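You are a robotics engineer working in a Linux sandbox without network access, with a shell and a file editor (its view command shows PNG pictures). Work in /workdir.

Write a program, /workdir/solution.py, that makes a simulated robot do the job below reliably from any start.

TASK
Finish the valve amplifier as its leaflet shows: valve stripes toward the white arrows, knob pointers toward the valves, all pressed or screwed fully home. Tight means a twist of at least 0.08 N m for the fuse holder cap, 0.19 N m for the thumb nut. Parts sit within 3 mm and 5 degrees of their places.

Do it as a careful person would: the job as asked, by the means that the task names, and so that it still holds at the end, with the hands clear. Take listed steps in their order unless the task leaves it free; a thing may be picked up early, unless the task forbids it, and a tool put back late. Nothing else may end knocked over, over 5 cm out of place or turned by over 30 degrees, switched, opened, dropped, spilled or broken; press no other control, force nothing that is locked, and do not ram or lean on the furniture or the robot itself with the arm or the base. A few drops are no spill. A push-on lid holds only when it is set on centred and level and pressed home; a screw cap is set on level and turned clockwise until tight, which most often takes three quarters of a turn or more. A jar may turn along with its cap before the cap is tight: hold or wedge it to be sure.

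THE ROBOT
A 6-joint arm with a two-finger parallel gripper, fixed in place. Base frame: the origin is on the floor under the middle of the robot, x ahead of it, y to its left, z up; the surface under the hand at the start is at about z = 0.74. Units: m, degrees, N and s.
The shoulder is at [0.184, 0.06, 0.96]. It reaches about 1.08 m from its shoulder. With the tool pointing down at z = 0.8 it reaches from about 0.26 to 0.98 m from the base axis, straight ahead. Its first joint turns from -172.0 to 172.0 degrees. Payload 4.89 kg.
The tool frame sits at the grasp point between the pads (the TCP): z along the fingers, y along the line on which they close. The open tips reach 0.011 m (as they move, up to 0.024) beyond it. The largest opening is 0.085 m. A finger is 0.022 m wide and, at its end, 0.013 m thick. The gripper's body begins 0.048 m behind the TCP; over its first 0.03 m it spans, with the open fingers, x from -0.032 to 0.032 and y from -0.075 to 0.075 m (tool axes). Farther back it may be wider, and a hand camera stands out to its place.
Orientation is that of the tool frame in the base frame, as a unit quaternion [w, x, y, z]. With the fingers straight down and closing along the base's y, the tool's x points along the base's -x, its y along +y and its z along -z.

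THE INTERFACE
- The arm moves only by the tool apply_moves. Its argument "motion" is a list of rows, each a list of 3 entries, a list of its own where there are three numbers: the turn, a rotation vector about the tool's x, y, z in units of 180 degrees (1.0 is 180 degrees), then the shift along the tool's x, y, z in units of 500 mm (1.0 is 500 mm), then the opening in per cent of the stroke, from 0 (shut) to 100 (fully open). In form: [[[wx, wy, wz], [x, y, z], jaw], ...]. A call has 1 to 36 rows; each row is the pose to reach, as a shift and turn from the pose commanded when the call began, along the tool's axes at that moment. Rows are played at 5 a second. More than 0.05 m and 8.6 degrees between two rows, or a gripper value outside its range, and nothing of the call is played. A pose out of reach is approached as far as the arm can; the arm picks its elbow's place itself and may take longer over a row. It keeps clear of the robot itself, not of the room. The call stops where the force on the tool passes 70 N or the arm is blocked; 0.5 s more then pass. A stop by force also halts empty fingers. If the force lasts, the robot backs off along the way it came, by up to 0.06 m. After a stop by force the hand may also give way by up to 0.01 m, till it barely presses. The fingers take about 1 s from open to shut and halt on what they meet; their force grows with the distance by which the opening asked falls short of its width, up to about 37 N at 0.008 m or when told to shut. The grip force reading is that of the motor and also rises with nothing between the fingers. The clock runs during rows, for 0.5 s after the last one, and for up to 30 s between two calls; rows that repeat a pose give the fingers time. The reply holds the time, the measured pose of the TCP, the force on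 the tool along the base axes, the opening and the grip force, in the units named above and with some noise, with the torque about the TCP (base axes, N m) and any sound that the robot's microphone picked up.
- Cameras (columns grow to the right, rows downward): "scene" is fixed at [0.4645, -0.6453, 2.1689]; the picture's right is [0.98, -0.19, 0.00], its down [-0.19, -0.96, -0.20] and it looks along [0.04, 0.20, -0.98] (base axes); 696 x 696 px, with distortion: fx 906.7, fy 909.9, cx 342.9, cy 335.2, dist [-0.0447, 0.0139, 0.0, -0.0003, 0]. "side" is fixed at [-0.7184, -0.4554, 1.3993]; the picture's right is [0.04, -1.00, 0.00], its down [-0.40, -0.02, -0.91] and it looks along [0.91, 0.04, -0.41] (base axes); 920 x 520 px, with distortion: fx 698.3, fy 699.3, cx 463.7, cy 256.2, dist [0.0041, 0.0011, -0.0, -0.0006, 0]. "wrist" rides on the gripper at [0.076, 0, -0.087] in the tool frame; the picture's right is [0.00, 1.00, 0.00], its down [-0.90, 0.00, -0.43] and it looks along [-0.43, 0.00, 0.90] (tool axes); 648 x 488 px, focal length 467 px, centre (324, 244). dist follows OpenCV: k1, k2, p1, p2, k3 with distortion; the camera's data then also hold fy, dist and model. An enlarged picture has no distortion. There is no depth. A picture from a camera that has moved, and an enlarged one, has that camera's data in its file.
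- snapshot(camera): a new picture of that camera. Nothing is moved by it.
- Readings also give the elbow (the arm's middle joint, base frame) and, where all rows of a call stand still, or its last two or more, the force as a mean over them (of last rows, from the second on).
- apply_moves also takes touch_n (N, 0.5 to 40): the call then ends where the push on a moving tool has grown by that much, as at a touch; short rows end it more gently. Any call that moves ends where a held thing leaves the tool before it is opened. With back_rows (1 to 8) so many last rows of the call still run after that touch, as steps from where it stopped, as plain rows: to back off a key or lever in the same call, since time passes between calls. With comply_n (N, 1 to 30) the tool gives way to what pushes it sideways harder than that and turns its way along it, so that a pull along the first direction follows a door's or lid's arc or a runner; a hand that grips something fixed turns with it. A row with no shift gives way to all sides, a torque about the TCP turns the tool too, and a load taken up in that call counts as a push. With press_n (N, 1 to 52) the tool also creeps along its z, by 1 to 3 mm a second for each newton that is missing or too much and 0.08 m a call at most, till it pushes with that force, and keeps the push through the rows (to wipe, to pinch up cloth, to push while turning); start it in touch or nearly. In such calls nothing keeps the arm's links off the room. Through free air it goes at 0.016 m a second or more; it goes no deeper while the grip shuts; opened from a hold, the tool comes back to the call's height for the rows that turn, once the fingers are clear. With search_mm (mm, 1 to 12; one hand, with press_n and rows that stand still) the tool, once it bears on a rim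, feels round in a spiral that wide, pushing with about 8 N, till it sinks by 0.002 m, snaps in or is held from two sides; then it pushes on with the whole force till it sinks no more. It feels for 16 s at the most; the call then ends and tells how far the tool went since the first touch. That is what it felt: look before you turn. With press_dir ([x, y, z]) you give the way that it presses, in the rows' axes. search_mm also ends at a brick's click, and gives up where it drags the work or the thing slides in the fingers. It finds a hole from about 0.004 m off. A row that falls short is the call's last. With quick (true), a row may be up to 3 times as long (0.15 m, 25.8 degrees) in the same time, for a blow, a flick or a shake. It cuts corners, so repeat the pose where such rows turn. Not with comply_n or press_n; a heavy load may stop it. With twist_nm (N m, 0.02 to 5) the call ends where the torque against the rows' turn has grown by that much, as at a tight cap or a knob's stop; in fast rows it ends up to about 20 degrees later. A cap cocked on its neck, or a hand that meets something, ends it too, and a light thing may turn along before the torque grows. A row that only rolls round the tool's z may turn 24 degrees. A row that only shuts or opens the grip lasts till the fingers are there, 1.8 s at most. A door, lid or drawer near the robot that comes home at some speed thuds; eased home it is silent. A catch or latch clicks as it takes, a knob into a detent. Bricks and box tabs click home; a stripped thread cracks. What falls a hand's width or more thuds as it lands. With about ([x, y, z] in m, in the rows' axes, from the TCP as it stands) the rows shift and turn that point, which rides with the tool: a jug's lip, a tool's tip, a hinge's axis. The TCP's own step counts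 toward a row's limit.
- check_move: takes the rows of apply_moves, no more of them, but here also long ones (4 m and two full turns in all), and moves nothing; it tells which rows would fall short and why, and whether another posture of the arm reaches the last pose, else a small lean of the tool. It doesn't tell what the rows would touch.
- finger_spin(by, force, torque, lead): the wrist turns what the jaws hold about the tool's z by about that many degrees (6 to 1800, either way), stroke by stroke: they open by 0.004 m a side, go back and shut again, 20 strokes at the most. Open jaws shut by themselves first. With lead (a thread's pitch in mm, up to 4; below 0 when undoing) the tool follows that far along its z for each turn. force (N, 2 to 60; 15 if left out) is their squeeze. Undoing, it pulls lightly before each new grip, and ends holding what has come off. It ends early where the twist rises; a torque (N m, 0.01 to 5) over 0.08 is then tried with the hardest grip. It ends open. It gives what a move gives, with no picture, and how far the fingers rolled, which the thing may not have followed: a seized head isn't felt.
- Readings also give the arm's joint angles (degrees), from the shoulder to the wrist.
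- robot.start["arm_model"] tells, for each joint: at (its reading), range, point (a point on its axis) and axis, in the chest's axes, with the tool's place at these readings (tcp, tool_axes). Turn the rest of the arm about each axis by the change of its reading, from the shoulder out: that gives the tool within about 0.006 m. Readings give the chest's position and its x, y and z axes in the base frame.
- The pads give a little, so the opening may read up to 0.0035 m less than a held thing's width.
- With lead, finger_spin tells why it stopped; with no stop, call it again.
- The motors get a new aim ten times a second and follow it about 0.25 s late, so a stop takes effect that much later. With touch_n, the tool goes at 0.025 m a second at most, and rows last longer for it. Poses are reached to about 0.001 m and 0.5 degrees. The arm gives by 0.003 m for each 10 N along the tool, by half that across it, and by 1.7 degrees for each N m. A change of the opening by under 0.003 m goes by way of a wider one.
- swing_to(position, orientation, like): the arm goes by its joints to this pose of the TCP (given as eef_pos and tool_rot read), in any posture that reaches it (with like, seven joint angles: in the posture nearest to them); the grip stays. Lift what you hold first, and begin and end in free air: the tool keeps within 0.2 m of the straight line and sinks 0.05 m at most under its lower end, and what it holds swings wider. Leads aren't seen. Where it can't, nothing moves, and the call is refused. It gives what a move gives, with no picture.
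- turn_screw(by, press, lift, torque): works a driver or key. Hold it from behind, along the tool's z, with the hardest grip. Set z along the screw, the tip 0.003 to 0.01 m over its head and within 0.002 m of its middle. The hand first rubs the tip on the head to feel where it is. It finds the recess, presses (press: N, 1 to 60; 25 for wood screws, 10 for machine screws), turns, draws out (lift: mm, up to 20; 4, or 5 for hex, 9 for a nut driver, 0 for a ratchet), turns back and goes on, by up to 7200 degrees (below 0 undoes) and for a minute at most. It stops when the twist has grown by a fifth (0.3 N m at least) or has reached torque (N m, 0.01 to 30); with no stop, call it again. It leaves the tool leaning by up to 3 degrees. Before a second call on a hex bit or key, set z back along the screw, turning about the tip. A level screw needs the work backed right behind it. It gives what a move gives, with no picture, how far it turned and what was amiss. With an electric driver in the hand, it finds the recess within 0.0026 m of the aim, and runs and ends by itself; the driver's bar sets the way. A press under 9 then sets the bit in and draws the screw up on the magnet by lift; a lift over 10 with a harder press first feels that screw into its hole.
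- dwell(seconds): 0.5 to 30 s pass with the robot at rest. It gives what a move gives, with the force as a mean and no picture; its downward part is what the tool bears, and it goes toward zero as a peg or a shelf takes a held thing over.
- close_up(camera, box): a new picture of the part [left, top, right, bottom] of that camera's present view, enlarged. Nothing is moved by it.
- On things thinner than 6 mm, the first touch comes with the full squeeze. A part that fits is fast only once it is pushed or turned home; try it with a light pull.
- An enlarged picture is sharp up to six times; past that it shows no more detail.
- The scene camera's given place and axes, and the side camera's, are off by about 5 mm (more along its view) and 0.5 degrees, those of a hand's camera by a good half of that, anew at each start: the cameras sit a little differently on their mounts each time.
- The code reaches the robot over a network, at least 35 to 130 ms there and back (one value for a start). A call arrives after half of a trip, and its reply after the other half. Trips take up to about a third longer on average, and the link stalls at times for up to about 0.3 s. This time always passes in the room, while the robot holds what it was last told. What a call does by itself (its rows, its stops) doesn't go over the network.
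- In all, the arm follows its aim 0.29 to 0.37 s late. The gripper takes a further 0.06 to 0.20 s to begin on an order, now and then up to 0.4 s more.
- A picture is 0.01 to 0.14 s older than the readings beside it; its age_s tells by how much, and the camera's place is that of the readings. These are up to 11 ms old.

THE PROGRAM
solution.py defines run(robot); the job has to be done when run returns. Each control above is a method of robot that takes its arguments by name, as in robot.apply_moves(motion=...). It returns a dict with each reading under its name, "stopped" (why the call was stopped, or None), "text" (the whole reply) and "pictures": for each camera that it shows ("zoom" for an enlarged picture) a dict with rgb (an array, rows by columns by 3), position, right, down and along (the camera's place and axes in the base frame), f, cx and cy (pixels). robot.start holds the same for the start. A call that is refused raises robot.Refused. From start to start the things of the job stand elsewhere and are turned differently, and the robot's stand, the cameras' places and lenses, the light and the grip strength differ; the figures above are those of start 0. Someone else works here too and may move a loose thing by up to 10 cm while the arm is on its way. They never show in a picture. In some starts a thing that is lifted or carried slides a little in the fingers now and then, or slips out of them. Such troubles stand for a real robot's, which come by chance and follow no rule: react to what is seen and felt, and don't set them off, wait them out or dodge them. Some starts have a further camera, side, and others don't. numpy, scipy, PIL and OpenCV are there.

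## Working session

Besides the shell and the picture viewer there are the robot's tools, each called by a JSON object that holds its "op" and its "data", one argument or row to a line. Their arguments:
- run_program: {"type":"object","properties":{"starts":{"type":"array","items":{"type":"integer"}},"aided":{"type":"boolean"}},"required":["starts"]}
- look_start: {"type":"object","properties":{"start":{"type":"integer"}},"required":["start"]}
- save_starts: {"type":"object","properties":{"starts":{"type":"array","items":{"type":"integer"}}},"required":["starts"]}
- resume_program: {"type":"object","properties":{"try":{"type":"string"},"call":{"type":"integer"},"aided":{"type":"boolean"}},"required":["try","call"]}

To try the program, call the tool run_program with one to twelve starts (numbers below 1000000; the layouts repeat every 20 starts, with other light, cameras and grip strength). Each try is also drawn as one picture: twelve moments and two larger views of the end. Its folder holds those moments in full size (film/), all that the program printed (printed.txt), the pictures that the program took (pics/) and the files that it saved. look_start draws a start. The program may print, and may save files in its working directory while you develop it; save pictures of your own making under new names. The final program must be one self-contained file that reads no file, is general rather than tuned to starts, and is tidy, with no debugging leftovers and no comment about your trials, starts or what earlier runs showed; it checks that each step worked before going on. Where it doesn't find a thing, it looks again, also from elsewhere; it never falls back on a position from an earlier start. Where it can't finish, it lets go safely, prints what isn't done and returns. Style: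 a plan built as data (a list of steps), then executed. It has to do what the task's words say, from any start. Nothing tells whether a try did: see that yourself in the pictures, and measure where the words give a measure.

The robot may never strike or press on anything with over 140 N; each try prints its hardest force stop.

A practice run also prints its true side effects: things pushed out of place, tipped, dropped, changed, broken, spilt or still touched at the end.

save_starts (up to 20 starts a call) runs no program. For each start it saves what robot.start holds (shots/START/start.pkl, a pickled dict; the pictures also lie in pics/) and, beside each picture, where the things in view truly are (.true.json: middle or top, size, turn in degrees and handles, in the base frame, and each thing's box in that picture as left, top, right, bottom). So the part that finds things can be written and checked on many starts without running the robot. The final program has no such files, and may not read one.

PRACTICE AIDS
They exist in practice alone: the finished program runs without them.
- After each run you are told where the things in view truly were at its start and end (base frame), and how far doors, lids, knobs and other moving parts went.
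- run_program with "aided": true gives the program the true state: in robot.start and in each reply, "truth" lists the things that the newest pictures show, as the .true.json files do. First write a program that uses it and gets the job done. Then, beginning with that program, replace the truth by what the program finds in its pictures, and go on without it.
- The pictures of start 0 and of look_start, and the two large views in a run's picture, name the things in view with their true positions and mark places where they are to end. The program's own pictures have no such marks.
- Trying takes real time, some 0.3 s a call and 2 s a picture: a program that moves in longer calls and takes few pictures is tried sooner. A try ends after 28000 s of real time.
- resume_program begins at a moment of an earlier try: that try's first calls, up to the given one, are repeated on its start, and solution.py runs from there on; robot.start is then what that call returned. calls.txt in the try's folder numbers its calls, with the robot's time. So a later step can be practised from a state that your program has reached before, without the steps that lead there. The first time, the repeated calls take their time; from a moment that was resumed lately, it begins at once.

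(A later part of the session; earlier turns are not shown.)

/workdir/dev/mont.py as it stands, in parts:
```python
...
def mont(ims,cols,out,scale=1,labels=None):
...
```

{"op": "run_program", "data": {
  "starts": [100,101,102,103,104,106,108,110,111,114,117,119]
}}

```text
start 100: the program ran to its end; ended at 1384 s after 665 calls; force stops 0; side effects: none; picture: runs/026_start100/film.png
truly, at the start (base frame, m): amplifier chassis middle [0.527, -0.407, 0.841], turned -147.0 degrees; fuse middle [0.571, -0.081, 0.76], turned -133.0 degrees; valve guard middle [0.802, -0.134, 0.747], turned -41.0 degrees; short preamp valve middle [0.608, -0.117, 0.785], turned -118.0 degrees; valve shield can middle [0.42, -0.634, 0.782], turned -123.0 degrees; short preamp valve middle [0.69, -0.194, 0.785], turned -153.0 degrees; valve shield can middle [0.386, -0.705, 0.782], turned -139.0 degrees; tall power valve middle [0.649, -0.155, 0.796], turned -158.0 degrees; tall power valve middle [0.771, -0.271, 0.796], turned -123.0 degrees; bulbous rectifier valve middle [0.73, -0.232, 0.802], turned -103.0 degrees; pointer knob middle [0.305, -0.351, 0.749], turned -106.0 degrees; pointer knob middle [0.233, -0.644, 0.749], turned -138.0 degrees; pointer knob middle [0.232, -0.424, 0.749], turned -108.0 degrees; pointer knob middle [0.201, -0.57, 0.749], turned -71.0 degrees; lamp jewel middle [0.288, -0.406, 0.75], turned -127.0 degrees; fuse holder cap middle [0.292, -0.609, 0.755], turned -100.0 degrees
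truly, at the end (base frame, m): amplifier chassis middle [0.527, -0.407, 0.841], turned -147.0 degrees; fuse middle [0.38, -0.429, 0.821], turned -98.0 degrees; valve guard middle [0.525, -0.403, 0.922], turned 33.0 degrees; short preamp valve middle [0.611, -0.346, 0.842], turned -146.0 degrees; valve shield can middle [0.611, -0.346, 0.844], turned -34.0 degrees; short preamp valve middle [0.568, -0.375, 0.842], turned -147.0 degrees; valve shield can middle [0.568, -0.375, 0.844], turned 166.0 degrees; tall power valve middle [0.524, -0.403, 0.853], turned -146.0 degrees; tall power valve middle [0.481, -0.432, 0.853], turned -147.0 degrees; bulbous rectifier valve middle [0.437, -0.46, 0.859], turned -146.0 degrees; pointer knob middle [0.471, -0.37, 0.815], turned -146.0 degrees; pointer knob middle [0.558, -0.313, 0.815], turned -147.0 degrees; pointer knob middle [0.515, -0.341, 0.815], turned -147.0 degrees; pointer knob middle [0.602, -0.284, 0.815], turned -147.0 degrees; lamp jewel middle [0.425, -0.4, 0.812], turned -112.0 degrees; fuse holder cap middle [0.38, -0.429, 0.827], turned 134.0 degrees
The amplifier is finished.

start 101: the program ran to its end; ended at 1399 s after 727 calls; force stops 0; side effects: none; picture: runs/026_start101/film.png
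truly, at the start (base frame, m): amplifier chassis middle [0.479, -0.37, 0.841], turned -128.0 degrees; fuse middle [0.565, -0.114, 0.76], turned -133.0 degrees; valve guard middle [0.808, -0.141, 0.747], turned -49.0 degrees; short preamp valve middle [0.603, -0.15, 0.785], turned -118.0 degrees; valve shield can middle [0.43, -0.686, 0.782], turned -146.0 degrees; short preamp valve middle [0.685, -0.226, 0.785], turned -153.0 degrees; valve shield can middle [0.364, -0.621, 0.782], turned -132.0 degrees; tall power valve middle [0.644, -0.188, 0.796], turned -158.0 degrees; tall power valve middle [0.767, -0.302, 0.796], turned -123.0 degrees; bulbous rectifier valve middle [0.726, -0.264, 0.802], turned -103.0 degrees; pointer knob middle [0.221, -0.425, 0.749], turned -105.0 degrees; pointer knob middle [0.157, -0.521, 0.749], turned -167.0 degrees; pointer knob middle [0.267, -0.531, 0.749], turned -114.0 degrees; pointer knob middle [0.201, -0.488, 0.749], turned -127.0 degrees; lamp jewel middle [0.304, -0.561, 0.75], turned -153.0 degrees; fuse holder cap middle [0.233, -0.629, 0.755], turned -144.0 degrees
truly, at the end (base frame, m): amplifier chassis middle [0.479, -0.369, 0.841], turned -128.0 degrees; fuse middle [0.346, -0.437, 0.821], turned -99.0 degrees; valve guard middle [0.475, -0.367, 0.922], turned -128.0 degrees; short preamp valve middle [0.539, -0.285, 0.842], turned -129.0 degrees; valve shield can middle [0.539, -0.285, 0.844], turned -57.0 degrees; short preamp valve middle [0.507, -0.325, 0.842], turned -128.0 degrees; valve shield can middle [0.507, -0.325, 0.844], turned 172.0 degrees; tall power valve middle [0.475, -0.366, 0.853], turned -128.0 degrees; tall power valve middle [0.443, -0.407, 0.853], turned -128.0 degrees; bulbous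 rectifier valve middle [0.41, -0.448, 0.859], turned -128.0 degrees; pointer knob middle [0.51, -0.229, 0.815], turned -128.0 degrees; pointer knob middle [0.446, -0.311, 0.815], turned -128.0 degrees; pointer knob middle [0.478, -0.27, 0.815], turned -128.0 degrees; pointer knob middle [0.414, -0.351, 0.815], turned -128.0 degrees; lamp jewel middle [0.379, -0.396, 0.812], turned -88.0 degrees; fuse holder cap middle [0.346, -0.437, 0.827], turned 85.0 degrees
The amplifier is finished.

start 102: the program ran to its end; ended at 1337 s after 661 calls; force stops 0; side effects: none; picture: runs/026_start102/film.png
truly, at the start (base frame, m): amplifier chassis middle [0.474, -0.365, 0.841], turned -151.0 degrees; fuse middle [0.659, -0.169, 0.76], turned -134.0 degrees; valve guard middle [0.804, -0.163, 0.747], turned -37.0 degrees; short preamp valve middle [0.696, -0.205, 0.785], turned -119.0 degrees; valve shield can middle [0.398, -0.66, 0.782], turned -134.0 degrees; short preamp valve middle [0.777, -0.283, 0.785], turned -154.0 degrees; valve shield can middle [0.339, -0.711, 0.782], turned -118.0 degrees; tall power valve middle [0.737, -0.244, 0.796], turned -159.0 degrees; tall power valve middle [0.858, -0.36, 0.796], turned -124.0 degrees; bulbous rectifier valve middle [0.817, -0.321, 0.802], turned -104.0 degrees; pointer knob middle [0.219, -0.449, 0.749], turned -126.0 degrees; pointer knob middle [0.176, -0.477, 0.749], turned 171.0 degrees; pointer knob middle [0.266, -0.5, 0.749], turned -149.0 degrees; pointer knob middle [0.169, -0.542, 0.749], turned -108.0 degrees; lamp jewel middle [0.241, -0.536, 0.75], turned -116.0 degrees; fuse holder cap middle [0.28, -0.583, 0.755], turned -122.0 degrees
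truly, at the end (base frame, m): amplifier chassis middle [0.473, -0.364, 0.841], turned -151.0 degrees; valve guard middle [0.472, -0.36, 0.922], turned 29.0 degrees; short preamp valve middle [0.562, -0.309, 0.842], turned -151.0 degrees; valve shield can middle [0.516, -0.334, 0.844], turned 172.0 degrees; short preamp valve middle [0.516, -0.334, 0.842], turned -150.0 degrees; valve shield can middle [0.562, -0.309, 0.844], turned -6.0 degrees; tall power valve middle [0.471, -0.36, 0.853], turned -151.0 degrees; tall power valve middle [0.426, -0.386, 0.853], turned -150.0 degrees; bulbous rectifier valve middle [0.381, -0.411, 0.859], turned -151.0 degrees; pointer knob middle [0.42, -0.323, 0.815], turned -150.0 degrees; pointer knob middle [0.511, -0.272, 0.815], turned -150.0 degrees; pointer knob middle [0.466, -0.298, 0.815], turned -149.0 degrees; pointer knob middle [0.556, -0.246, 0.815], turned -150.0 degrees; lamp jewel middle [0.372, -0.351, 0.812], turned -91.0 degrees; fuse holder cap middle [0.325, -0.377, 0.827], turned 106.0 degrees; thumb nut middle [0.34, -0.434, 0.937], turned -20.0 degrees
The amplifier is finished.

start 103: the program ran to its end; ended at 1507 s after 813 calls; force stops 0; side effects: none; picture: runs/026_start103/film.png
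truly, at the start (base frame, m): amplifier chassis middle [0.539, -0.305, 0.841], turned -97.0 degrees; fuse middle [0.48, -0.045, 0.76], turned -93.0 degrees; valve guard middle [0.549, 0.069, 0.747], turned -4.0 degrees; short preamp valve middle [0.532, -0.048, 0.785], turned -78.0 degrees; valve shield can middle [0.581, -0.643, 0.782], turned -94.0 degrees; short preamp valve middle [0.644, -0.053, 0.785], turned -113.0 degrees; valve shield can middle [0.695, -0.551, 0.782], turned -117.0 degrees; tall power valve middle [0.588, -0.05, 0.796], turned -118.0 degrees; tall power valve middle [0.756, -0.059, 0.796], turned -83.0 degrees; bulbous rectifier valve middle [0.7, -0.056, 0.802], turned -63.0 degrees; pointer knob middle [0.522, -0.631, 0.749], turned -57.0 degrees; pointer knob middle [0.394, -0.524, 0.749], turned -93.0 degrees; pointer knob middle [0.44, -0.591, 0.749], turned -103.0 degrees; pointer knob middle [0.414, -0.659, 0.749], turned -52.0 degrees; lamp jewel middle [0.507, -0.566, 0.75], turned -63.0 degrees; fuse holder cap middle [0.521, -0.688, 0.755], turned -109.0 degrees
truly, at the end (base frame, m): amplifier chassis middle [0.539, -0.304, 0.841], turned -97.0 degrees; fuse middle [0.46, -0.431, 0.821], turned -52.0 degrees; valve guard middle [0.534, -0.304, 0.922], turned -97.0 degrees; short preamp valve middle [0.547, -0.201, 0.841], turned -98.0 degrees; valve shield can middle [0.541, -0.252, 0.844], turned -149.0 degrees; short preamp valve middle [0.541, -0.252, 0.842], turned -97.0 degrees; valve shield can middle [0.547, -0.201, 0.844], turned -27.0 degrees; tall power valve middle [0.534, -0.304, 0.853], turned -98.0 degrees; tall power valve middle [0.528, -0.355, 0.853], turned -97.0 degrees; bulbous rectifier valve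 middle [0.521, -0.407, 0.859], turned -99.0 degrees; pointer knob middle [0.474, -0.322, 0.815], turned -98.0 degrees; pointer knob middle [0.481, -0.271, 0.815], turned -97.0 degrees; pointer knob middle [0.487, -0.219, 0.815], turned -97.0 degrees; pointer knob middle [0.494, -0.168, 0.815], turned -96.0 degrees; lamp jewel middle [0.467, -0.378, 0.812], turned -8.0 degrees; fuse holder cap middle [0.461, -0.431, 0.827], turned 121.0 degrees
valve guard: the guard does not sit straight in the fingers
The amplifier is finished.

start 104: the program ran to its end; ended at 1548 s after 730 calls; force stops 0; side effects: none; picture: runs/026_start104/film.png
truly, at the start (base frame, m): amplifier chassis middle [0.541, -0.396, 0.841], turned -135.0 degrees; fuse middle [0.596, -0.122, 0.76], turned -134.0 degrees; valve guard middle [0.779, -0.187, 0.747], turned -46.0 degrees; short preamp valve middle [0.634, -0.158, 0.785], turned -119.0 degrees; valve shield can middle [0.409, -0.658, 0.782], turned -145.0 degrees; short preamp valve middle [0.714, -0.236, 0.785], turned -154.0 degrees; valve shield can middle [0.396, -0.738, 0.782], turned -101.0 degrees; tall power valve middle [0.674, -0.197, 0.796], turned -159.0 degrees; tall power valve middle [0.794, -0.314, 0.796], turned -124.0 degrees; bulbous rectifier valve middle [0.754, -0.275, 0.802], turned -104.0 degrees; pointer knob middle [0.333, -0.405, 0.749], turned -88.0 degrees; pointer knob middle [0.349, -0.508, 0.749], turned -145.0 degrees; pointer knob middle [0.244, -0.42, 0.749], turned -155.0 degrees; pointer knob middle [0.216, -0.491, 0.749], turned -124.0 degrees; lamp jewel middle [0.287, -0.581, 0.75], turned -160.0 degrees; fuse holder cap middle [0.24, -0.645, 0.755], turned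 -155.0 degrees
truly, at the end (base frame, m): amplifier chassis middle [0.541, -0.396, 0.841], turned -135.0 degrees; fuse middle [0.401, -0.447, 0.821], turned -99.0 degrees; valve guard middle [0.538, -0.392, 0.922], turned -135.0 degrees; short preamp valve middle [0.611, -0.319, 0.841], turned -135.0 degrees; valve shield can middle [0.574, -0.356, 0.844], turned 160.0 degrees; short preamp valve middle [0.574, -0.356, 0.841], turned -135.0 degrees; valve shield can middle [0.611, -0.319, 0.844], turned -12.0 degrees; tall power valve middle [0.537, -0.393, 0.852], turned -136.0 degrees; tall power valve middle [0.501, -0.429, 0.853], turned -136.0 degrees; bulbous rectifier valve middle [0.464, -0.466, 0.858], turned -136.0 degrees; pointer knob middle [0.479, -0.371, 0.815], turned -135.0 degrees; pointer knob middle [0.516, -0.334, 0.815], turned -135.0 degrees; pointer knob middle [0.552, -0.297, 0.815], turned -135.0 degrees; pointer knob middle [0.589, -0.26, 0.815], turned -135.0 degrees; lamp jewel middle [0.439, -0.41, 0.812], turned -135.0 degrees; fuse holder cap middle [0.401, -0.447, 0.827], turned 76.0 degrees
shield can: the shield can is not where it was seen
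black knob: the black knob is not where it was seen
The amplifier is finished.

start 106: the program ran to its end; ended at 1374 s after 718 calls; force stops 0; side effects: none; picture: runs/026_start106/film.png
truly, at the start (base frame, m): amplifier chassis middle [0.456, -0.344, 0.841], turned -133.0 degrees; fuse middle [0.627, -0.123, 0.76], turned -137.0 degrees; valve guard middle [0.762, -0.118, 0.747], turned -43.0 degrees; short preamp valve middle [0.663, -0.161, 0.785], turned -122.0 degrees; valve shield can middle [0.318, -0.653, 0.782], turned -146.0 degrees; short preamp valve middle [0.739, -0.243, 0.785], turned -157.0 degrees; valve shield can middle [0.33, -0.744, 0.782], turned -160.0 degrees; tall power valve middle [0.701, -0.202, 0.796], turned -162.0 degrees; tall power valve middle [0.816, -0.324, 0.796], turned -127.0 degrees; bulbous rectifier valve middle [0.778, -0.283, 0.802], turned -107.0 degrees; pointer knob middle [0.218, -0.426, 0.749], turned -93.0 degrees; pointer knob middle [0.267, -0.469, 0.749], turned 160.0 degrees; pointer knob middle [0.305, -0.511, 0.749], turned -115.0 degrees; pointer knob middle [0.2, -0.542, 0.749], turned -113.0 degrees; lamp jewel middle [0.293, -0.561, 0.75], turned -137.0 degrees; fuse holder cap middle [0.374, -0.562, 0.755], turned -129.0 degrees
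truly, at the end (base frame, m): amplifier chassis middle [0.462, -0.342, 0.841], turned -133.0 degrees; fuse middle [0.325, -0.4, 0.821], turned -117.0 degrees; valve guard middle [0.458, -0.338, 0.922], turned -132.0 degrees; short preamp valve middle [0.528, -0.262, 0.842], turned -133.0 degrees; valve shield can middle [0.528, -0.262, 0.844], turned -61.0 degrees; short preamp valve middle [0.493, -0.301, 0.842], turned -133.0 degrees; valve shield can middle [0.493, -0.301, 0.844], turned 146.0 degrees; tall power valve middle [0.458, -0.339, 0.853], turned -131.0 degrees; tall power valve middle [0.423, -0.377, 0.853], turned -133.0 degrees; bulbous rectifier valve middle [0.388, -0.416, 0.859], turned -129.0 degrees; pointer knob middle [0.399, -0.32, 0.815], turned -133.0 degrees; pointer knob middle [0.469, -0.243, 0.815], turned -132.0 degrees; pointer knob middle [0.434, -0.281, 0.815], turned -133.0 degrees; pointer knob middle [0.504, -0.205, 0.815], turned -133.0 degrees; lamp jewel middle [0.361, -0.361, 0.812], turned -111.0 degrees; fuse holder cap middle [0.325, -0.4, 0.827], turned 26.0 degrees
valve guard: the guard does not sit straight in the fingers
valve guard: the part slipped out of the fingers
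valve guard: the valve guard did not go in
valve guard: the guard does not sit straight in the fingers
thumb nut: the part slipped out of the fingers
thumb nut: the thumb nut is not where it was seen
thumb nut: the thumb nut is not where it was seen
thumb nut: the thumb nut is not where it was seen
thumb nut: the thumb nut is not where it was seen
thumb nut: the thumb nut is not where it was seen
Stopped: the thumb nut could not be fitted
Not done: the thumb nut on the left post
Not done: the thumb nut on the right post

start 108: the program ran to its end; ended at 1418 s after 702 calls; force stops 0; side effects: none; picture: runs/026_start108/film.png
truly, at the start (base frame, m): amplifier chassis middle [0.463, -0.331, 0.841], turned -141.0 degrees; fuse middle [0.618, -0.128, 0.76], turned -136.0 degrees; valve guard middle [0.767, -0.101, 0.747], turned -51.0 degrees; short preamp valve middle [0.654, -0.166, 0.785], turned -121.0 degrees; valve shield can middle [0.392, -0.643, 0.782], turned -127.0 degrees; short preamp valve middle [0.731, -0.247, 0.785], turned -156.0 degrees; valve shield can middle [0.333, -0.692, 0.782], turned -162.0 degrees; tall power valve middle [0.693, -0.206, 0.796], turned -161.0 degrees; tall power valve middle [0.808, -0.328, 0.796], turned -126.0 degrees; bulbous rectifier valve middle [0.77, -0.288, 0.802], turned -106.0 degrees; pointer knob middle [0.253, -0.465, 0.749], turned -107.0 degrees; pointer knob middle [0.202, -0.612, 0.749], turned -174.0 degrees; pointer knob middle [0.35, -0.59, 0.749], turned -125.0 degrees; pointer knob middle [0.175, -0.538, 0.749], turned -75.0 degrees; lamp jewel middle [0.299, -0.479, 0.75], turned -140.0 degrees; fuse holder cap middle [0.28, -0.666, 0.755], turned -115.0 degrees
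truly, at the end (base frame, m): amplifier chassis middle [0.463, -0.331, 0.841], turned -141.0 degrees; valve guard middle [0.46, -0.327, 0.922], turned -140.0 degrees; short preamp valve middle [0.541, -0.261, 0.841], turned -141.0 degrees; valve shield can middle [0.5, -0.294, 0.844], turned -179.0 degrees; short preamp valve middle [0.5, -0.294, 0.842], turned -141.0 degrees; valve shield can middle [0.541, -0.261, 0.844], turned -33.0 degrees; tall power valve middle [0.46, -0.327, 0.853], turned -141.0 degrees; tall power valve middle [0.42, -0.36, 0.853], turned -140.0 degrees; bulbous rectifier valve middle [0.38, -0.393, 0.859], turned -139.0 degrees; pointer knob middle [0.404, -0.299, 0.815], turned -141.0 degrees; pointer knob middle [0.484, -0.233, 0.815], turned -140.0 degrees; pointer knob middle [0.444, -0.266, 0.815], turned -141.0 degrees; pointer knob middle [0.525, -0.2, 0.815], turned -141.0 degrees; lamp jewel middle [0.361, -0.335, 0.812], turned 155.0 degrees; fuse holder cap middle [0.319, -0.368, 0.827], turned 111.0 degrees; thumb nut middle [0.344, -0.422, 0.937], turned -61.0 degrees
The amplifier is finished.

start 110: the program ran to its end; ended at 1522 s after 800 calls; force stops 0; side effects: none; picture: runs/026_start110/film.png
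truly, at the start (base frame, m): amplifier chassis middle [0.476, -0.328, 0.841], turned -138.0 degrees; fuse middle [0.569, -0.076, 0.76], turned -134.0 degrees; valve guard middle [0.762, -0.096, 0.747], turned -40.0 degrees; short preamp valve middle [0.606, -0.113, 0.785], turned -119.0 degrees; valve shield can middle [0.415, -0.631, 0.782], turned -151.0 degrees; short preamp valve middle [0.687, -0.191, 0.785], turned -154.0 degrees; valve shield can middle [0.281, -0.694, 0.782], turned -157.0 degrees; tall power valve middle [0.646, -0.152, 0.796], turned -159.0 degrees; tall power valve middle [0.767, -0.269, 0.796], turned -124.0 degrees; bulbous rectifier valve middle [0.727, -0.23, 0.802], turned -104.0 degrees; pointer knob middle [0.282, -0.442, 0.749], turned -133.0 degrees; pointer knob middle [0.217, -0.492, 0.749], turned 164.0 degrees; pointer knob middle [0.399, -0.554, 0.749], turned -140.0 degrees; pointer knob middle [0.303, -0.503, 0.749], turned -73.0 degrees; lamp jewel middle [0.465, -0.562, 0.75], turned -134.0 degrees; fuse holder cap middle [0.368, -0.602, 0.755], turned -169.0 degrees
truly, at the end (base frame, m): amplifier chassis middle [0.476, -0.327, 0.841], turned -138.0 degrees; fuse middle [0.335, -0.372, 0.821], turned -99.0 degrees; valve guard middle [0.473, -0.322, 0.922], turned -138.0 degrees; short preamp valve middle [0.55, -0.254, 0.841], turned -138.0 degrees; valve shield can middle [0.511, -0.289, 0.844], turned 154.0 degrees; short preamp valve middle [0.511, -0.289, 0.842], turned -138.0 degrees; valve shield can middle [0.55, -0.254, 0.844], turned -67.0 degrees; tall power valve middle [0.473, -0.324, 0.852], turned -138.0 degrees; tall power valve middle [0.434, -0.359, 0.853], turned -137.0 degrees; bulbous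 rectifier valve middle [0.396, -0.393, 0.859], turned -137.0 degrees; pointer knob middle [0.531, -0.194, 0.815], turned -138.0 degrees; pointer knob middle [0.492, -0.229, 0.815], turned -138.0 degrees; pointer knob middle [0.454, -0.264, 0.815], turned -138.0 degrees; pointer knob middle [0.415, -0.299, 0.815], turned -138.0 degrees; lamp jewel middle [0.374, -0.336, 0.812], turned -125.0 degrees; fuse holder cap middle [0.335, -0.372, 0.827], turned 57.0 degrees
The amplifier is finished.

start 111: the program ran to its end; ended at 1475 s after 775 calls; force stops 0; side effects: none; picture: runs/026_start111/film.png
truly, at the start (base frame, m): amplifier chassis middle [0.513, -0.4, 0.841], turned -140.0 degrees; fuse middle [0.619, -0.133, 0.76], turned -135.0 degrees; valve guard middle [0.814, -0.169, 0.747], turned -45.0 degrees; short preamp valve middle [0.656, -0.17, 0.785], turned -120.0 degrees; valve shield can middle [0.413, -0.637, 0.782], turned -149.0 degrees; short preamp valve middle [0.735, -0.249, 0.785], turned -155.0 degrees; valve shield can middle [0.294, -0.712, 0.782], turned -146.0 degrees; tall power valve middle [0.695, -0.209, 0.796], turned -160.0 degrees; tall power valve middle [0.813, -0.329, 0.796], turned -125.0 degrees; bulbous rectifier valve middle [0.774, -0.289, 0.802], turned -105.0 degrees; pointer knob middle [0.234, -0.475, 0.749], turned -151.0 degrees; pointer knob middle [0.173, -0.598, 0.749], turned -146.0 degrees; pointer knob middle [0.294, -0.383, 0.749], turned -96.0 degrees; pointer knob middle [0.164, -0.495, 0.749], turned -116.0 degrees; lamp jewel middle [0.324, -0.558, 0.75], turned -130.0 degrees; fuse holder cap middle [0.309, -0.642, 0.755], turned -116.0 degrees
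truly, at the end (base frame, m): amplifier chassis middle [0.513, -0.4, 0.841], turned -140.0 degrees; fuse middle [0.37, -0.439, 0.821], turned -94.0 degrees; valve guard middle [0.509, -0.396, 0.922], turned -140.0 degrees; short preamp valve middle [0.589, -0.329, 0.842], turned -139.0 degrees; valve shield can middle [0.549, -0.362, 0.844], turned 166.0 degrees; short preamp valve middle [0.549, -0.362, 0.842], turned -140.0 degrees; valve shield can middle [0.589, -0.329, 0.844], turned -56.0 degrees; tall power valve middle [0.51, -0.396, 0.853], turned -140.0 degrees; tall power valve middle [0.47, -0.429, 0.853], turned -139.0 degrees; bulbous rectifier valve middle [0.43, -0.463, 0.859], turned -137.0 degrees; pointer knob middle [0.453, -0.369, 0.815], turned -140.0 degrees; pointer knob middle [0.533, -0.302, 0.815], turned -140.0 degrees; pointer knob middle [0.493, -0.335, 0.815], turned -139.0 degrees; pointer knob middle [0.572, -0.268, 0.815], turned -139.0 degrees; lamp jewel middle [0.41, -0.405, 0.812], turned -50.0 degrees; fuse holder cap middle [0.37, -0.439, 0.827], turned 112.0 degrees
fuse: the fuse did not sit right
thumb nut: the thumb nut is not where it was seen
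The amplifier is finished.

start 114: the program ran to its end; ended at 1554 s after 810 calls; force stops 0; side effects: none; picture: runs/026_start114/film.png
truly, at the start (base frame, m): amplifier chassis middle [0.512, -0.365, 0.841], turned -134.0 degrees; fuse middle [0.562, -0.088, 0.76], turned -133.0 degrees; valve guard middle [0.802, -0.166, 0.747], turned -54.0 degrees; short preamp valve middle [0.6, -0.123, 0.785], turned -118.0 degrees; valve shield can middle [0.504, -0.59, 0.782], turned -122.0 degrees; short preamp valve middle [0.682, -0.199, 0.785], turned -153.0 degrees; valve shield can middle [0.484, -0.69, 0.782], turned -117.0 degrees; tall power valve middle [0.641, -0.161, 0.796], turned -158.0 degrees; tall power valve middle [0.764, -0.275, 0.796], turned -123.0 degrees; bulbous rectifier valve middle [0.723, -0.237, 0.802], turned -103.0 degrees; pointer knob middle [0.27, -0.459, 0.749], turned -120.0 degrees; pointer knob middle [0.199, -0.474, 0.749], turned -176.0 degrees; pointer knob middle [0.234, -0.505, 0.749], turned -135.0 degrees; pointer knob middle [0.297, -0.645, 0.749], turned -72.0 degrees; lamp jewel middle [0.434, -0.627, 0.75], turned -164.0 degrees; fuse holder cap middle [0.33, -0.703, 0.755], turned -114.0 degrees
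truly, at the end (base frame, m): amplifier chassis middle [0.512, -0.365, 0.841], turned -134.0 degrees; fuse middle [0.374, -0.419, 0.821], turned -97.0 degrees; valve guard middle [0.509, -0.361, 0.922], turned -134.0 degrees; short preamp valve middle [0.581, -0.287, 0.842], turned -134.0 degrees; valve shield can middle [0.581, -0.287, 0.844], turned -32.0 degrees; short preamp valve middle [0.545, -0.324, 0.842], turned -134.0 degrees; valve shield can middle [0.545, -0.324, 0.844], turned -171.0 degrees; tall power valve middle [0.509, -0.361, 0.853], turned -135.0 degrees; tall power valve middle [0.473, -0.399, 0.853], turned -133.0 degrees; bulbous rectifier valve middle [0.436, -0.436, 0.859], turned -134.0 degrees; pointer knob middle [0.45, -0.34, 0.815], turned -137.0 degrees; pointer knob middle [0.522, -0.266, 0.815], turned -135.0 degrees; pointer knob middle [0.486, -0.303, 0.815], turned -135.0 degrees; pointer knob middle [0.558, -0.228, 0.815], turned -133.0 degrees; lamp jewel middle [0.411, -0.381, 0.812], turned -139.0 degrees; fuse holder cap middle [0.374, -0.419, 0.827], turned 113.0 degrees
rectifier valve: the rectifier valve did not sit right
The amplifier is finished.

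start 117: the program ran to its end; ended at 1428 s after 772 calls; force stops 0; side effects: none; picture: runs/026_start117/film.png
truly, at the start (base frame, m): amplifier chassis middle [0.436, -0.354, 0.841], turned -134.0 degrees; fuse middle [0.556, -0.118, 0.76], turned -138.0 degrees; valve guard middle [0.812, -0.141, 0.747], turned -46.0 degrees; short preamp valve middle [0.59, -0.157, 0.785], turned -123.0 degrees; valve shield can middle [0.389, -0.639, 0.782], turned -121.0 degrees; short preamp valve middle [0.664, -0.241, 0.785], turned -158.0 degrees; valve shield can middle [0.239, -0.683, 0.782], turned -145.0 degrees; tall power valve middle [0.627, -0.199, 0.796], turned -163.0 degrees; tall power valve middle [0.739, -0.325, 0.796], turned -128.0 degrees; bulbous rectifier valve middle [0.702, -0.283, 0.802], turned -108.0 degrees; pointer knob middle [0.201, -0.469, 0.749], turned -135.0 degrees; pointer knob middle [0.198, -0.604, 0.749], turned -131.0 degrees; pointer knob middle [0.249, -0.499, 0.749], turned -139.0 degrees; pointer knob middle [0.207, -0.535, 0.749], turned -98.0 degrees; lamp jewel middle [0.336, -0.579, 0.75], turned -103.0 degrees; fuse holder cap middle [0.284, -0.602, 0.755], turned -125.0 degrees
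truly, at the end (base frame, m): amplifier chassis middle [0.436, -0.353, 0.841], turned -134.0 degrees; fuse middle [0.298, -0.408, 0.821], turned -104.0 degrees; valve guard middle [0.433, -0.35, 0.922], turned -134.0 degrees; short preamp valve middle [0.504, -0.275, 0.842], turned -133.0 degrees; valve shield can middle [0.468, -0.312, 0.844], turned -175.0 degrees; short preamp valve middle [0.468, -0.312, 0.842], turned -134.0 degrees; valve shield can middle [0.504, -0.275, 0.844], turned -55.0 degrees; tall power valve middle [0.433, -0.35, 0.852], turned -134.0 degrees; tall power valve middle [0.397, -0.388, 0.853], turned -133.0 degrees; bulbous rectifier valve middle [0.361, -0.425, 0.859], turned -134.0 degrees; pointer knob middle [0.373, -0.329, 0.815], turned -134.0 degrees; pointer knob middle [0.445, -0.254, 0.815], turned -134.0 degrees; pointer knob middle [0.409, -0.292, 0.815], turned -134.0 degrees; pointer knob middle [0.481, -0.217, 0.815], turned -134.0 degrees; lamp jewel middle [0.335, -0.37, 0.812], turned -148.0 degrees; fuse holder cap middle [0.298, -0.408, 0.827], turned 103.0 degrees
thumb nut: the part slipped out of the fingers
thumb nut: no thumb nut was found
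thumb nut: no thumb nut was found
thumb nut: no thumb nut was found
thumb nut: no thumb nut was found
thumb nut: no thumb nut was found
Stopped: the thumb nut could not be fitted
Not done: the thumb nut on the right post

start 119: the program ran to its end; ended at 546 s after 266 calls; force stops 0; side effects: none; picture: runs/026_start119/film.png
truly, at the start (base frame, m): amplifier chassis middle [0.493, -0.361, 0.841], turned -124.0 degrees; fuse middle [0.605, -0.096, 0.76], turned -138.0 degrees; valve guard middle [0.827, -0.178, 0.747], turned -47.0 degrees; short preamp valve middle [0.64, -0.135, 0.785], turned -123.0 degrees; valve shield can middle [0.456, -0.665, 0.782], turned -124.0 degrees; short preamp valve middle [0.715, -0.218, 0.785], turned -158.0 degrees; valve shield can middle [0.429, -0.73, 0.782], turned -122.0 degrees; tall power valve middle [0.677, -0.177, 0.796], turned -163.0 degrees; tall power valve middle [0.79, -0.301, 0.796], turned -128.0 degrees; bulbous rectifier valve middle [0.753, -0.26, 0.802], turned -108.0 degrees; pointer knob middle [0.235, -0.485, 0.749], turned -95.0 degrees; pointer knob middle [0.185, -0.507, 0.749], turned -169.0 degrees; pointer knob middle [0.311, -0.514, 0.749], turned -136.0 degrees; pointer knob middle [0.28, -0.605, 0.749], turned -121.0 degrees; lamp jewel middle [0.265, -0.53, 0.75], turned -167.0 degrees; fuse holder cap middle [0.408, -0.632, 0.755], turned -107.0 degrees
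truly, at the end (base frame, m): amplifier chassis middle [0.493, -0.361, 0.841], turned -124.0 degrees; fuse middle [0.605, -0.096, 0.76], turned -138.0 degrees; valve guard middle [0.827, -0.178, 0.747], turned -47.0 degrees; short preamp valve middle [0.548, -0.273, 0.842], turned -122.0 degrees; valve shield can middle [0.548, -0.272, 0.844], turned -4.0 degrees; short preamp valve middle [0.518, -0.315, 0.842], turned -125.0 degrees; valve shield can middle [0.429, -0.73, 0.782], turned -122.0 degrees; tall power valve middle [0.489, -0.358, 0.853], turned -124.0 degrees; tall power valve middle [0.46, -0.401, 0.853], turned -124.0 degrees; bulbous rectifier valve middle [0.431, -0.444, 0.859], turned -125.0 degrees; pointer knob middle [0.235, -0.485, 0.749], turned -95.0 degrees; pointer knob middle [0.185, -0.507, 0.749], turned -169.0 degrees; pointer knob middle [0.311, -0.514, 0.749], turned -136.0 degrees; pointer knob middle [0.28, -0.605, 0.749], turned -121.0 degrees; lamp jewel middle [0.265, -0.53, 0.75], turned -167.0 degrees; fuse holder cap middle [0.408, -0.632, 0.755], turned -107.0 degrees
shield can: the shield can is not where it was seen
shield can: the shield can is not where it was seen
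shield can: the shield can is not where it was seen
shield can: the shield can is not where it was seen
shield can: the shield can is not where it was seen
shield can: the shield can is not where it was seen
Stopped: the shield can could not be fitted
Not done: the shield can on valve 2
Not done: the red knob on shaft 1
Not done: the black knob on shaft 2
Not done: the black knob on shaft 3
Not done: the red knob on shaft 4
Not done: the lamp jewel on the lamp
Not done: the fuse on the fuse holder
Not done: the fuse holder cap on the fuse holder
Not done: the valve guard on the posts
Not done: the thumb nut on the left post
Not done: the thumb nut on the right post
```

```bash
cd /workdir; cat /tmp/a.txt /tmp/b.txt; ls runs/026_start119 runs/026_start119/pics | head -40; ls runs/026_start119/pics | wc -l; tail -30 runs/026_start119/calls.txt | cut -c1-200
```

```text
62 57 black kno 0.62/0.31 [ 0.6 -0.9  0.2] tilt 5/0 BAD
64 103 black kno 0.55/0.45 [-0.6 -0.8 -0.4] tilt 7/0 BAD
70 86 black kno 0.67/0.37 [ 0.7 -0.2  0.2] tilt 5/0 BAD
70 90 black kno 0.43/0.28 [ 1.  -0.8 -0.4] tilt 7/0 BAD
68 92 lamp jewe 0.43/0.39 [ 0.8  0.2 -4.9] tilt 8/0 BAD
74 114 lamp jewe 0.46/0.41 [ 1.9  0.6 -4.9] tilt 12/0 BAD
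75 87 lamp jewe 0.54/0.50 [ 0.6 -0.3 -4.6] tilt 13/0 BAD
77 94 lamp jewe 0.41/0.27 [-0.5 -0.5 -8.1] tilt 172/0 BAD
62 61 red knob 0.75/0.41 [ 0.4 -0.4 -0.2] tilt 5/0 BAD
66 80 red knob 0.39/0.29 [-0.3 -1.8 -3.4] tilt 83/90 BAD
black 0.46/0.44 e1.2 t+1 | black 0.66/0.36 e0.6 t+2 | black 0.75/0.45 e0.5 t+3 | black 0.75/0.48 e1.5 t+3 | black 0.71/0.39 e0.4 t+2 | fuse  0.61/0.61 e0.8 t+0 | fuse  0.65/0.59 e0.3 t+0 | fuse  0.70/0.66 e0.7 t+0 | fuse  0.64/0.62 e0.4 t+0 | fuse  0.64/0.58 e0.9 t+1 | fuse  0.78/0.58 e0.4 t+2 | lamp  0.38/0.13 e0.8 t+2 | lamp  0.45/0.24 e0.6 t+2 | lamp  0.47/0.29 e0.8 t+3 | red k 0.64/0.50 e0.8 t+0 | red k 0.72/0.44 e0.6 t+3 | red k 0.84/0.63 e0.8 t-2 | red k 0.57/0.47 e1.1 t-2 | red k 0.71/0.40 e0.3 t+2 | red k 0.71/0.43 e0.5 t+4 | red k 0.67/0.49 e1.2 t+1 | red k 0.74/0.57 e1.0 t+1 | red k 0.77/0.60 e1.0 t-3 | red k 0.72/0.43 e0.5 t+1 | red k 0.70/0.40 e0.2 t+3 | red k 0.82/0.62 e0.6 t-2 | red k 0.75/0.43 e0.6 t+3 | thumb 0.57/0.33 e0.3 t+3 |  19.3s
64 95 rectifier 0.16/0.10 [ 46.3  -9.5 -59.6] tilt 108/88 BAD
77 82 rectifier 0.14/-0.06 [-65.5 -34.7 -38.3] tilt 114/0 BAD
70 74 short val 0.15/-0.01 [  0.4   3.9 -26.9] tilt 5/18 BAD
69 82 tall valv 0.18/0.16 [ -7.3 -18.2  38. ] tilt 145/67 BAD
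70 82 tall valv 0.16/-0.04 [-41.4 -12.6 -35.7] tilt 140/111 BAD
74 86 tall valv 0.19/0.15 [-25.6 -41.1 -27.2] tilt 139/89 BAD
74 90 tall valv 0.16/-0.01 [-24.1 -37.8 -32.9] tilt 140/111 BAD
77 78 tall valv 0.20/0.12 [ 23.6  35.3 -27.2] tilt 138/91 BAD
recti 0.30/-0.07 e0.9 t+0 | recti 0.32/-0.13 e1.1 t+2 | recti 0.24/0.08 e1.0 t+0 | recti 0.22/-0.10 e0.6 t+1 | recti 0.21/-0.18 e0.4 t+0 | recti 0.24/-0.17 e0.8 t+0 | shiel 0.52/0.40 e1.4 t+0 | shiel 0.54/0.48 e0.7 t+0 | shiel 0.55/0.51 e1.3 t+1 | shiel 0.55/0.47 e0.8 t+0 | shiel 0.52/0.47 e0.7 t+0 | shiel 0.54/0.47 e0.7 t+0 | shiel 0.66/0.55 e0.5 t+0 | shiel 0.53/0.47 e0.3 t+0 | shiel 0.61/0.47 e1.1 t+0 | shiel 0.63/0.54 e0.8 t+0 | shiel 0.57/0.45 e0.6 t+0 | shiel 0.57/0.39 e2.3 t+0 | shiel 0.64/0.48 e1.3 t+0 | shiel 0.51/0.46 e0.9 t+0 | shiel 0.57/0.48 e0.8 t+0 | short 0.42/-0.12 e0.4 t+0 | short 0.40/-0.10 e0.7 t+0 | short 0.30/0.01 e1.1 t+0 | short 0.34/-0.08 e1.3 t-2 | short 0.41/-0.09 e0.6 t+0 | short 0.31/-0.06 e1.8 t-1 | short 0.34/0.18 e0.8 t+0 | short 0.40/0.14 e1.2 t+0 | tall  0.44/0.09 e0.4 t+0 | tall  0.25/0.16 e1.8 t-2 | tall  0.28/0.17 e0.0 t+1 | tall  0.40/0.22 e0.8 t+0 |  9.3s
runs/026_start119:
calls.txt
film
film.png
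pics
printed.txt
solution.py

runs/026_start119/pics:
000_scene.json
000_scene.png
000_side.json
000_side.png
000_wrist.json
000_wrist.png
003_wrist.json
003_wrist.png
006_wrist.json
006_wrist.png
008_wrist.json
008_wrist.png
011_wrist.json
011_wrist.png
013_wrist.json
013_wrist.png
016_wrist.json
016_wrist.png
018_wrist.json
018_wrist.png
021_wrist.json
021_wrist.png
023_wrist.json
023_wrist.png
026_wrist.json
026_wrist.png
028_wrist.json
028_wrist.png
031_wrist.json
031_wrist.png
033_wrist.json
162
237 482.1 s close_up
238 483.2 s apply_moves
239 484.9 s apply_moves
240 486.2 s apply_moves
241 489.7 s apply_moves
242 489.8 s snapshot
243 493.8 s apply_moves
244 493.8 s snapshot
245 497.5 s apply_moves
246 497.6 s snapshot
247 499.9 s apply_moves
248 499.9 s snapshot
249 513.1 s apply_moves
250 513.2 s close_up
251 514.3 s apply_moves
252 516.0 s apply_moves
253 517.5 s apply_moves
254 521.0 s apply_moves
255 521.1 s snapshot
256 525.0 s apply_moves
257 525.1 s snapshot
258 528.8 s apply_moves
259 528.8 s snapshot
260 531.1 s apply_moves
261 531.2 s snapshot
262 541.4 s apply_moves
263 541.4 s close_up
264 542.6 s apply_moves
265 544.3 s apply_moves
266 545.6 s apply_moves
```

View /workdir/runs/026_start119/film.png

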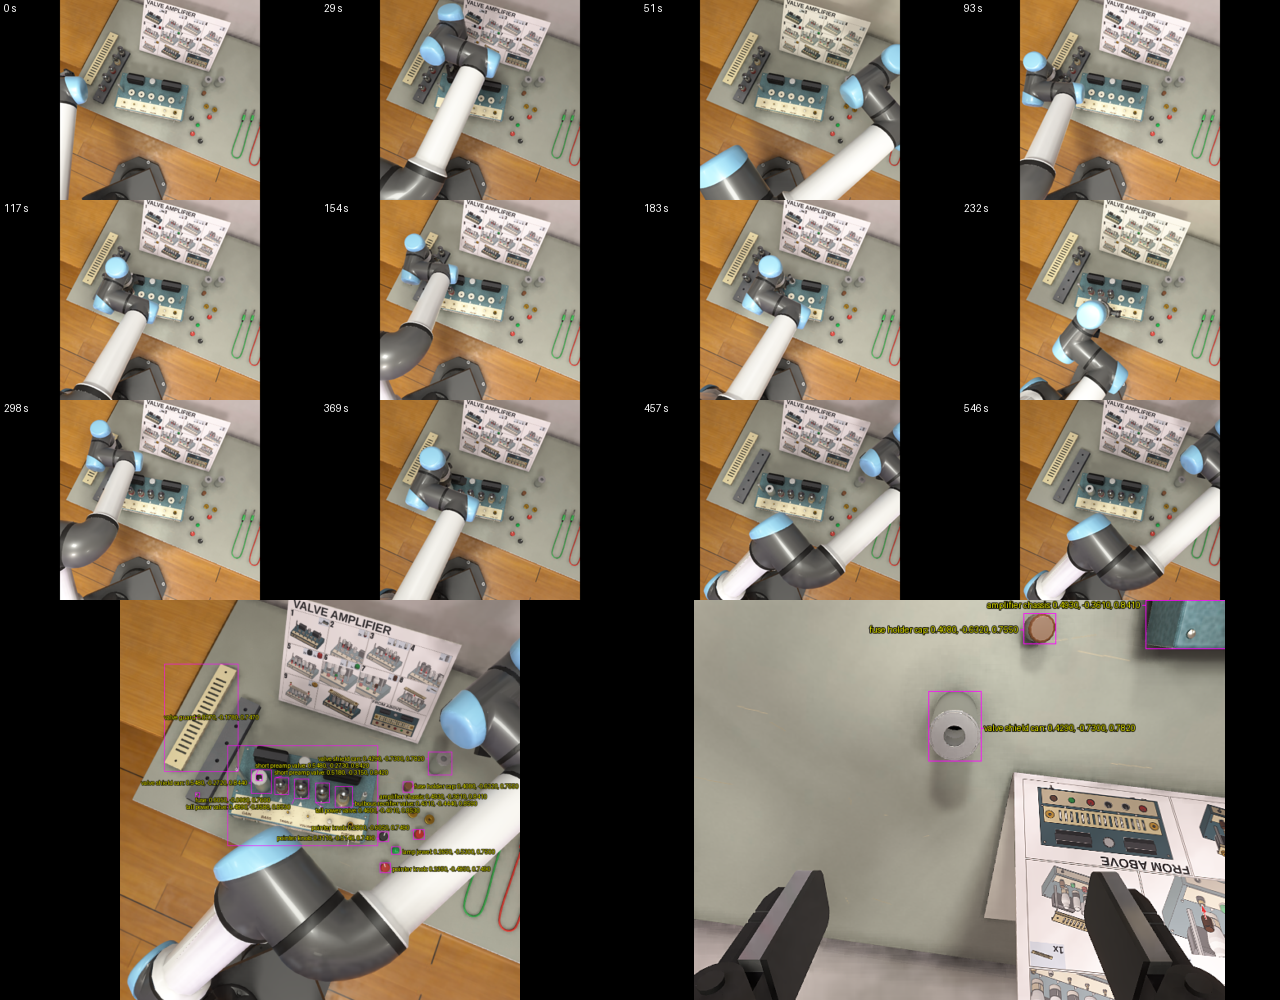

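```bash
cd /workdir; cat dev/show.py dev/mont.py; cat runs/026_start119/pics/263_zoom.json; ls runs/026_start119/pics | grep png | tail -42 | tr '\n' ' '
cat > /tmp/m.py <<'E'
import sys,glob,cv2; sys.path.insert(0,'/workdir/dev')
from mont import mont
run=sys.argv[1]; lo,hi=int(sys.argv[2]),int(sys.argv[3]); cols=int(sys.argv[4]); sc=float(sys.argv[5])
F=[f for f in sorted(glob.glob('/workdir/runs/%s/pics/*.png'%run)) if lo<=int(f.split('/')[-1].split('_')[0])<=hi and (len(sys.argv)<7 or sys.argv[6] in f)]
mont([cv2.resize(cv2.imread(f),(648,488)) for f in F],cols,'/tmp/m.png',sc,[f.split('/')[-1][:-4] for f in F])
E
python3 /tmp/m.py 026_start119 170 270 4 0.5 zoom
```

```text
import sys,pickle,glob,os,cv2,numpy as np
sys.path.insert(0,os.path.dirname(__file__))
from mont import mont
def load(d):
    if os.path.isdir('/workdir/runs/'+d): d='/workdir/runs/'+d
    if not os.path.isdir(d): d=sorted(glob.glob('/workdir/runs/'+d+'*'))[-1]
    M=[]
    for name in sorted(glob.glob(d+'/meta*.pks')):
        f=open(name,'rb')
        while True:
            try: m=pickle.load(f)
            except Exception: break
            m['rgb']=cv2.imdecode(m.pop('png'),1); M.append(m)
    return M
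if __name__=='__main__':
    M=load(sys.argv[1]); pats=sys.argv[4:]
    I=[i for i,m in enumerate(M) if not pats or str(i) in pats or any(p in m['tag'] for p in pats if not p.isdigit())]
    mont([M[i]['rgb'][...,::-1] for i in I],int(sys.argv[2]),'/tmp/a.png',float(sys.argv[3]),['%d %s'%(i,M[i]['tag']) for i in I])
import sys,cv2,numpy as np
def mont(ims,cols,out,scale=1,labels=None):
    h=max(i.shape[0] for i in ims); w=max(i.shape[1] for i in ims)
    rows=(len(ims)+cols-1)//cols
    M=np.zeros((rows*h,cols*w,3),np.uint8)
    for k,i in enumerate(ims):
        if i.ndim==2: i=np.dstack([i]*3)
        y,x=k//cols*h,k%cols*w
        M[y:y+i.shape[0],x:x+i.shape[1]]=i
        if labels: cv2.putText(M,str(labels[k]),(x+4,y+int(16/scale)),0,0.5/scale,(0,255,255),max(1,int(1/scale)))
    if scale!=1: M=cv2.resize(M,None,fx=scale,fy=scale,interpolation=cv2.INTER_AREA)
    cv2.imwrite(out,M)
if __name__=='__main__':
    out,cols,scale=sys.argv[1],int(sys.argv[2]),float(sys.argv[3])
    mont([cv2.imread(f) for f in sys.argv[4:]],cols,out,scale,[f.split('/')[-1][:-4] for f in sys.argv[4:]])
151_zoom.png 154_wrist.png 156_zoom.png 169_zoom.png 171_zoom.png 173_zoom.png 179_zoom.png 182_wrist.png 184_zoom.png 203_zoom.png 205_zoom.png 207_zoom.png 215_zoom.png 218_wrist.png 220_zoom.png 230_zoom.png 233_zoom.png 238_wrist.png 240_wrist.png 242_wrist.png 244_wrist.png 247_zoom.png 252_wrist.png 254_wrist.png 256_wrist.png 258_wrist.png 261_zoom.png 266_wrist.png 268_wrist.png 270_wrist.png 272_wrist.png 275_zoom.png 280_wrist.png 282_wrist.png 284_wrist.png 286_wrist.png 289_zoom.png 294_wrist.png 296_wrist.png 298_wrist.png 300_wrist.png 303_zoom.png cat: runs/026_start119/pics/263_zoom.json: No such file or directory
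```

View /tmp/m.png

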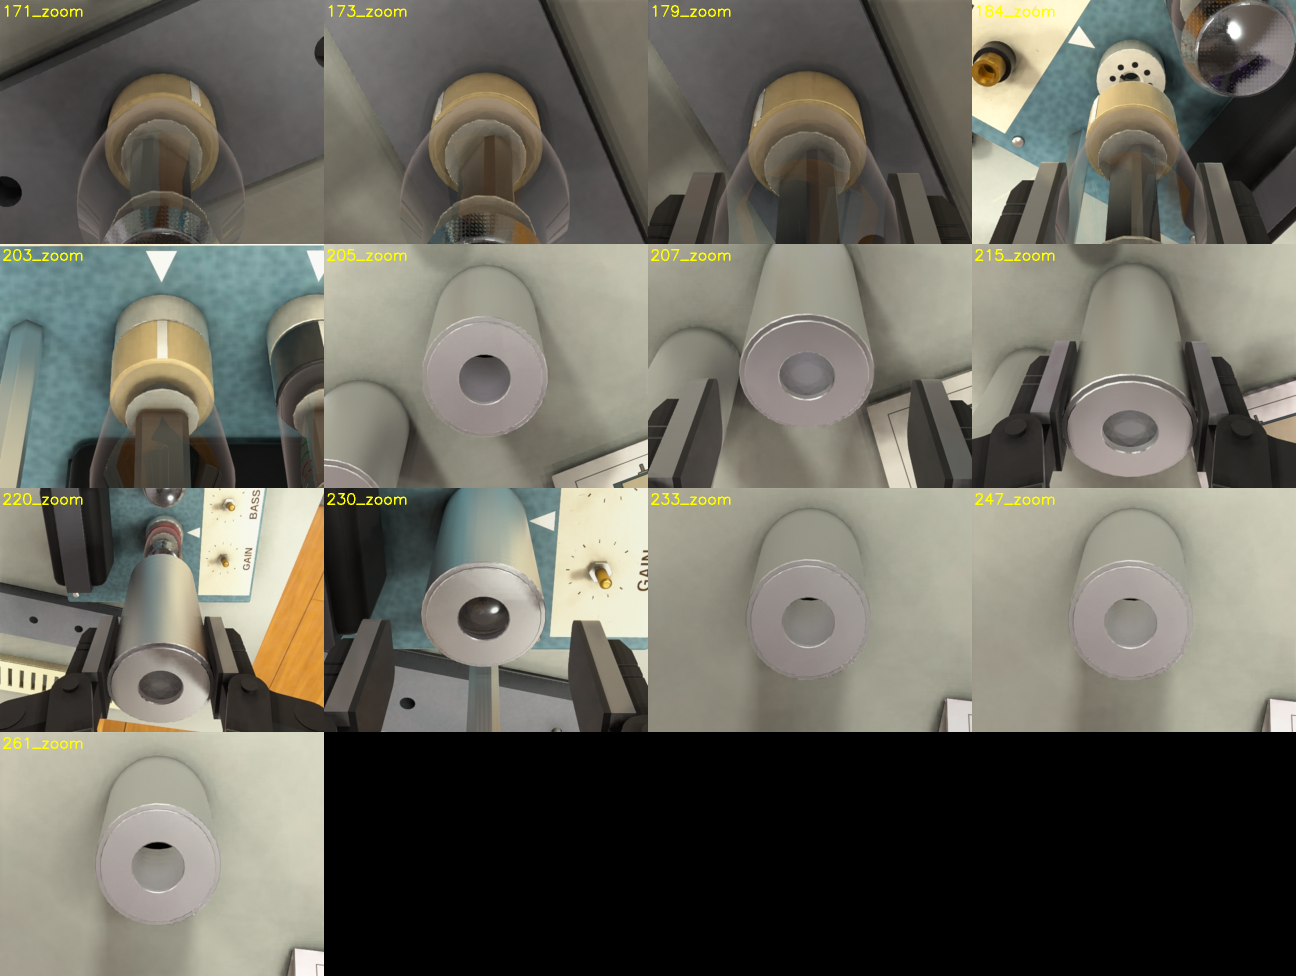

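```bash
cd /workdir; for s in 106 117; do ls runs/026_start$s/pics | grep png | tail -75 | tr '\n' ' ' | sed 's/.png//g; s/_wrist/w/g; s/_zoom/z/g'; echo; done; cat runs/026_start119/pics/261_zoom.json
```

```text
342z 345w 347z 357z 359z 361z 366z 369w 372z 378z 380z 386z 390w 392z 400z 402z 404z 411z 415w 417z 587z 588w 591w 593w 599w 607w 609w 610w 612w 614w 616w 622w 642w 644w 645w 647w 650w 652w 659w 669w 671w 672w 674w 676w 679w 684w 693w 695z 697z 703z 711w 713w 715w 717w 719z 724w 726w 728w 730w 732z 737w 739w 741w 743w 745z 750w 752w 755w 757w 759z 764w 766w 768w 770w 772z 
326w 328z 337z 339z 341z 348z 351w 353z 362z 364z 366z 372z 375w 377z 388z 390z 400z 404w 406z 414z 416z 418z 423z 427w 429z 617z 618w 621w 623w 634w 645w 647z 649z 655z 658w 660z 725z 727z 729z 738z 745w 748w 750w 752w 754w 756w 758w 763w 765w 767w 769w 771w 773w 775w 780w 782w 784w 786w 788w 790w 793w 798w 800w 802w 804w 806w 808w 810w 815w 817w 819w 821w 823w 825w 827w 
{"position": [0.3694, -0.6915, 1.074], "right": [0.5631, 0.8264, 0.0049], "down": [0.7439, -0.5095, 0.4323], "along": [0.3599, -0.2397, -0.9017], "f": 1689.6, "cx": 315.0, "cy": 524.1, "age_s": 0.044}
```

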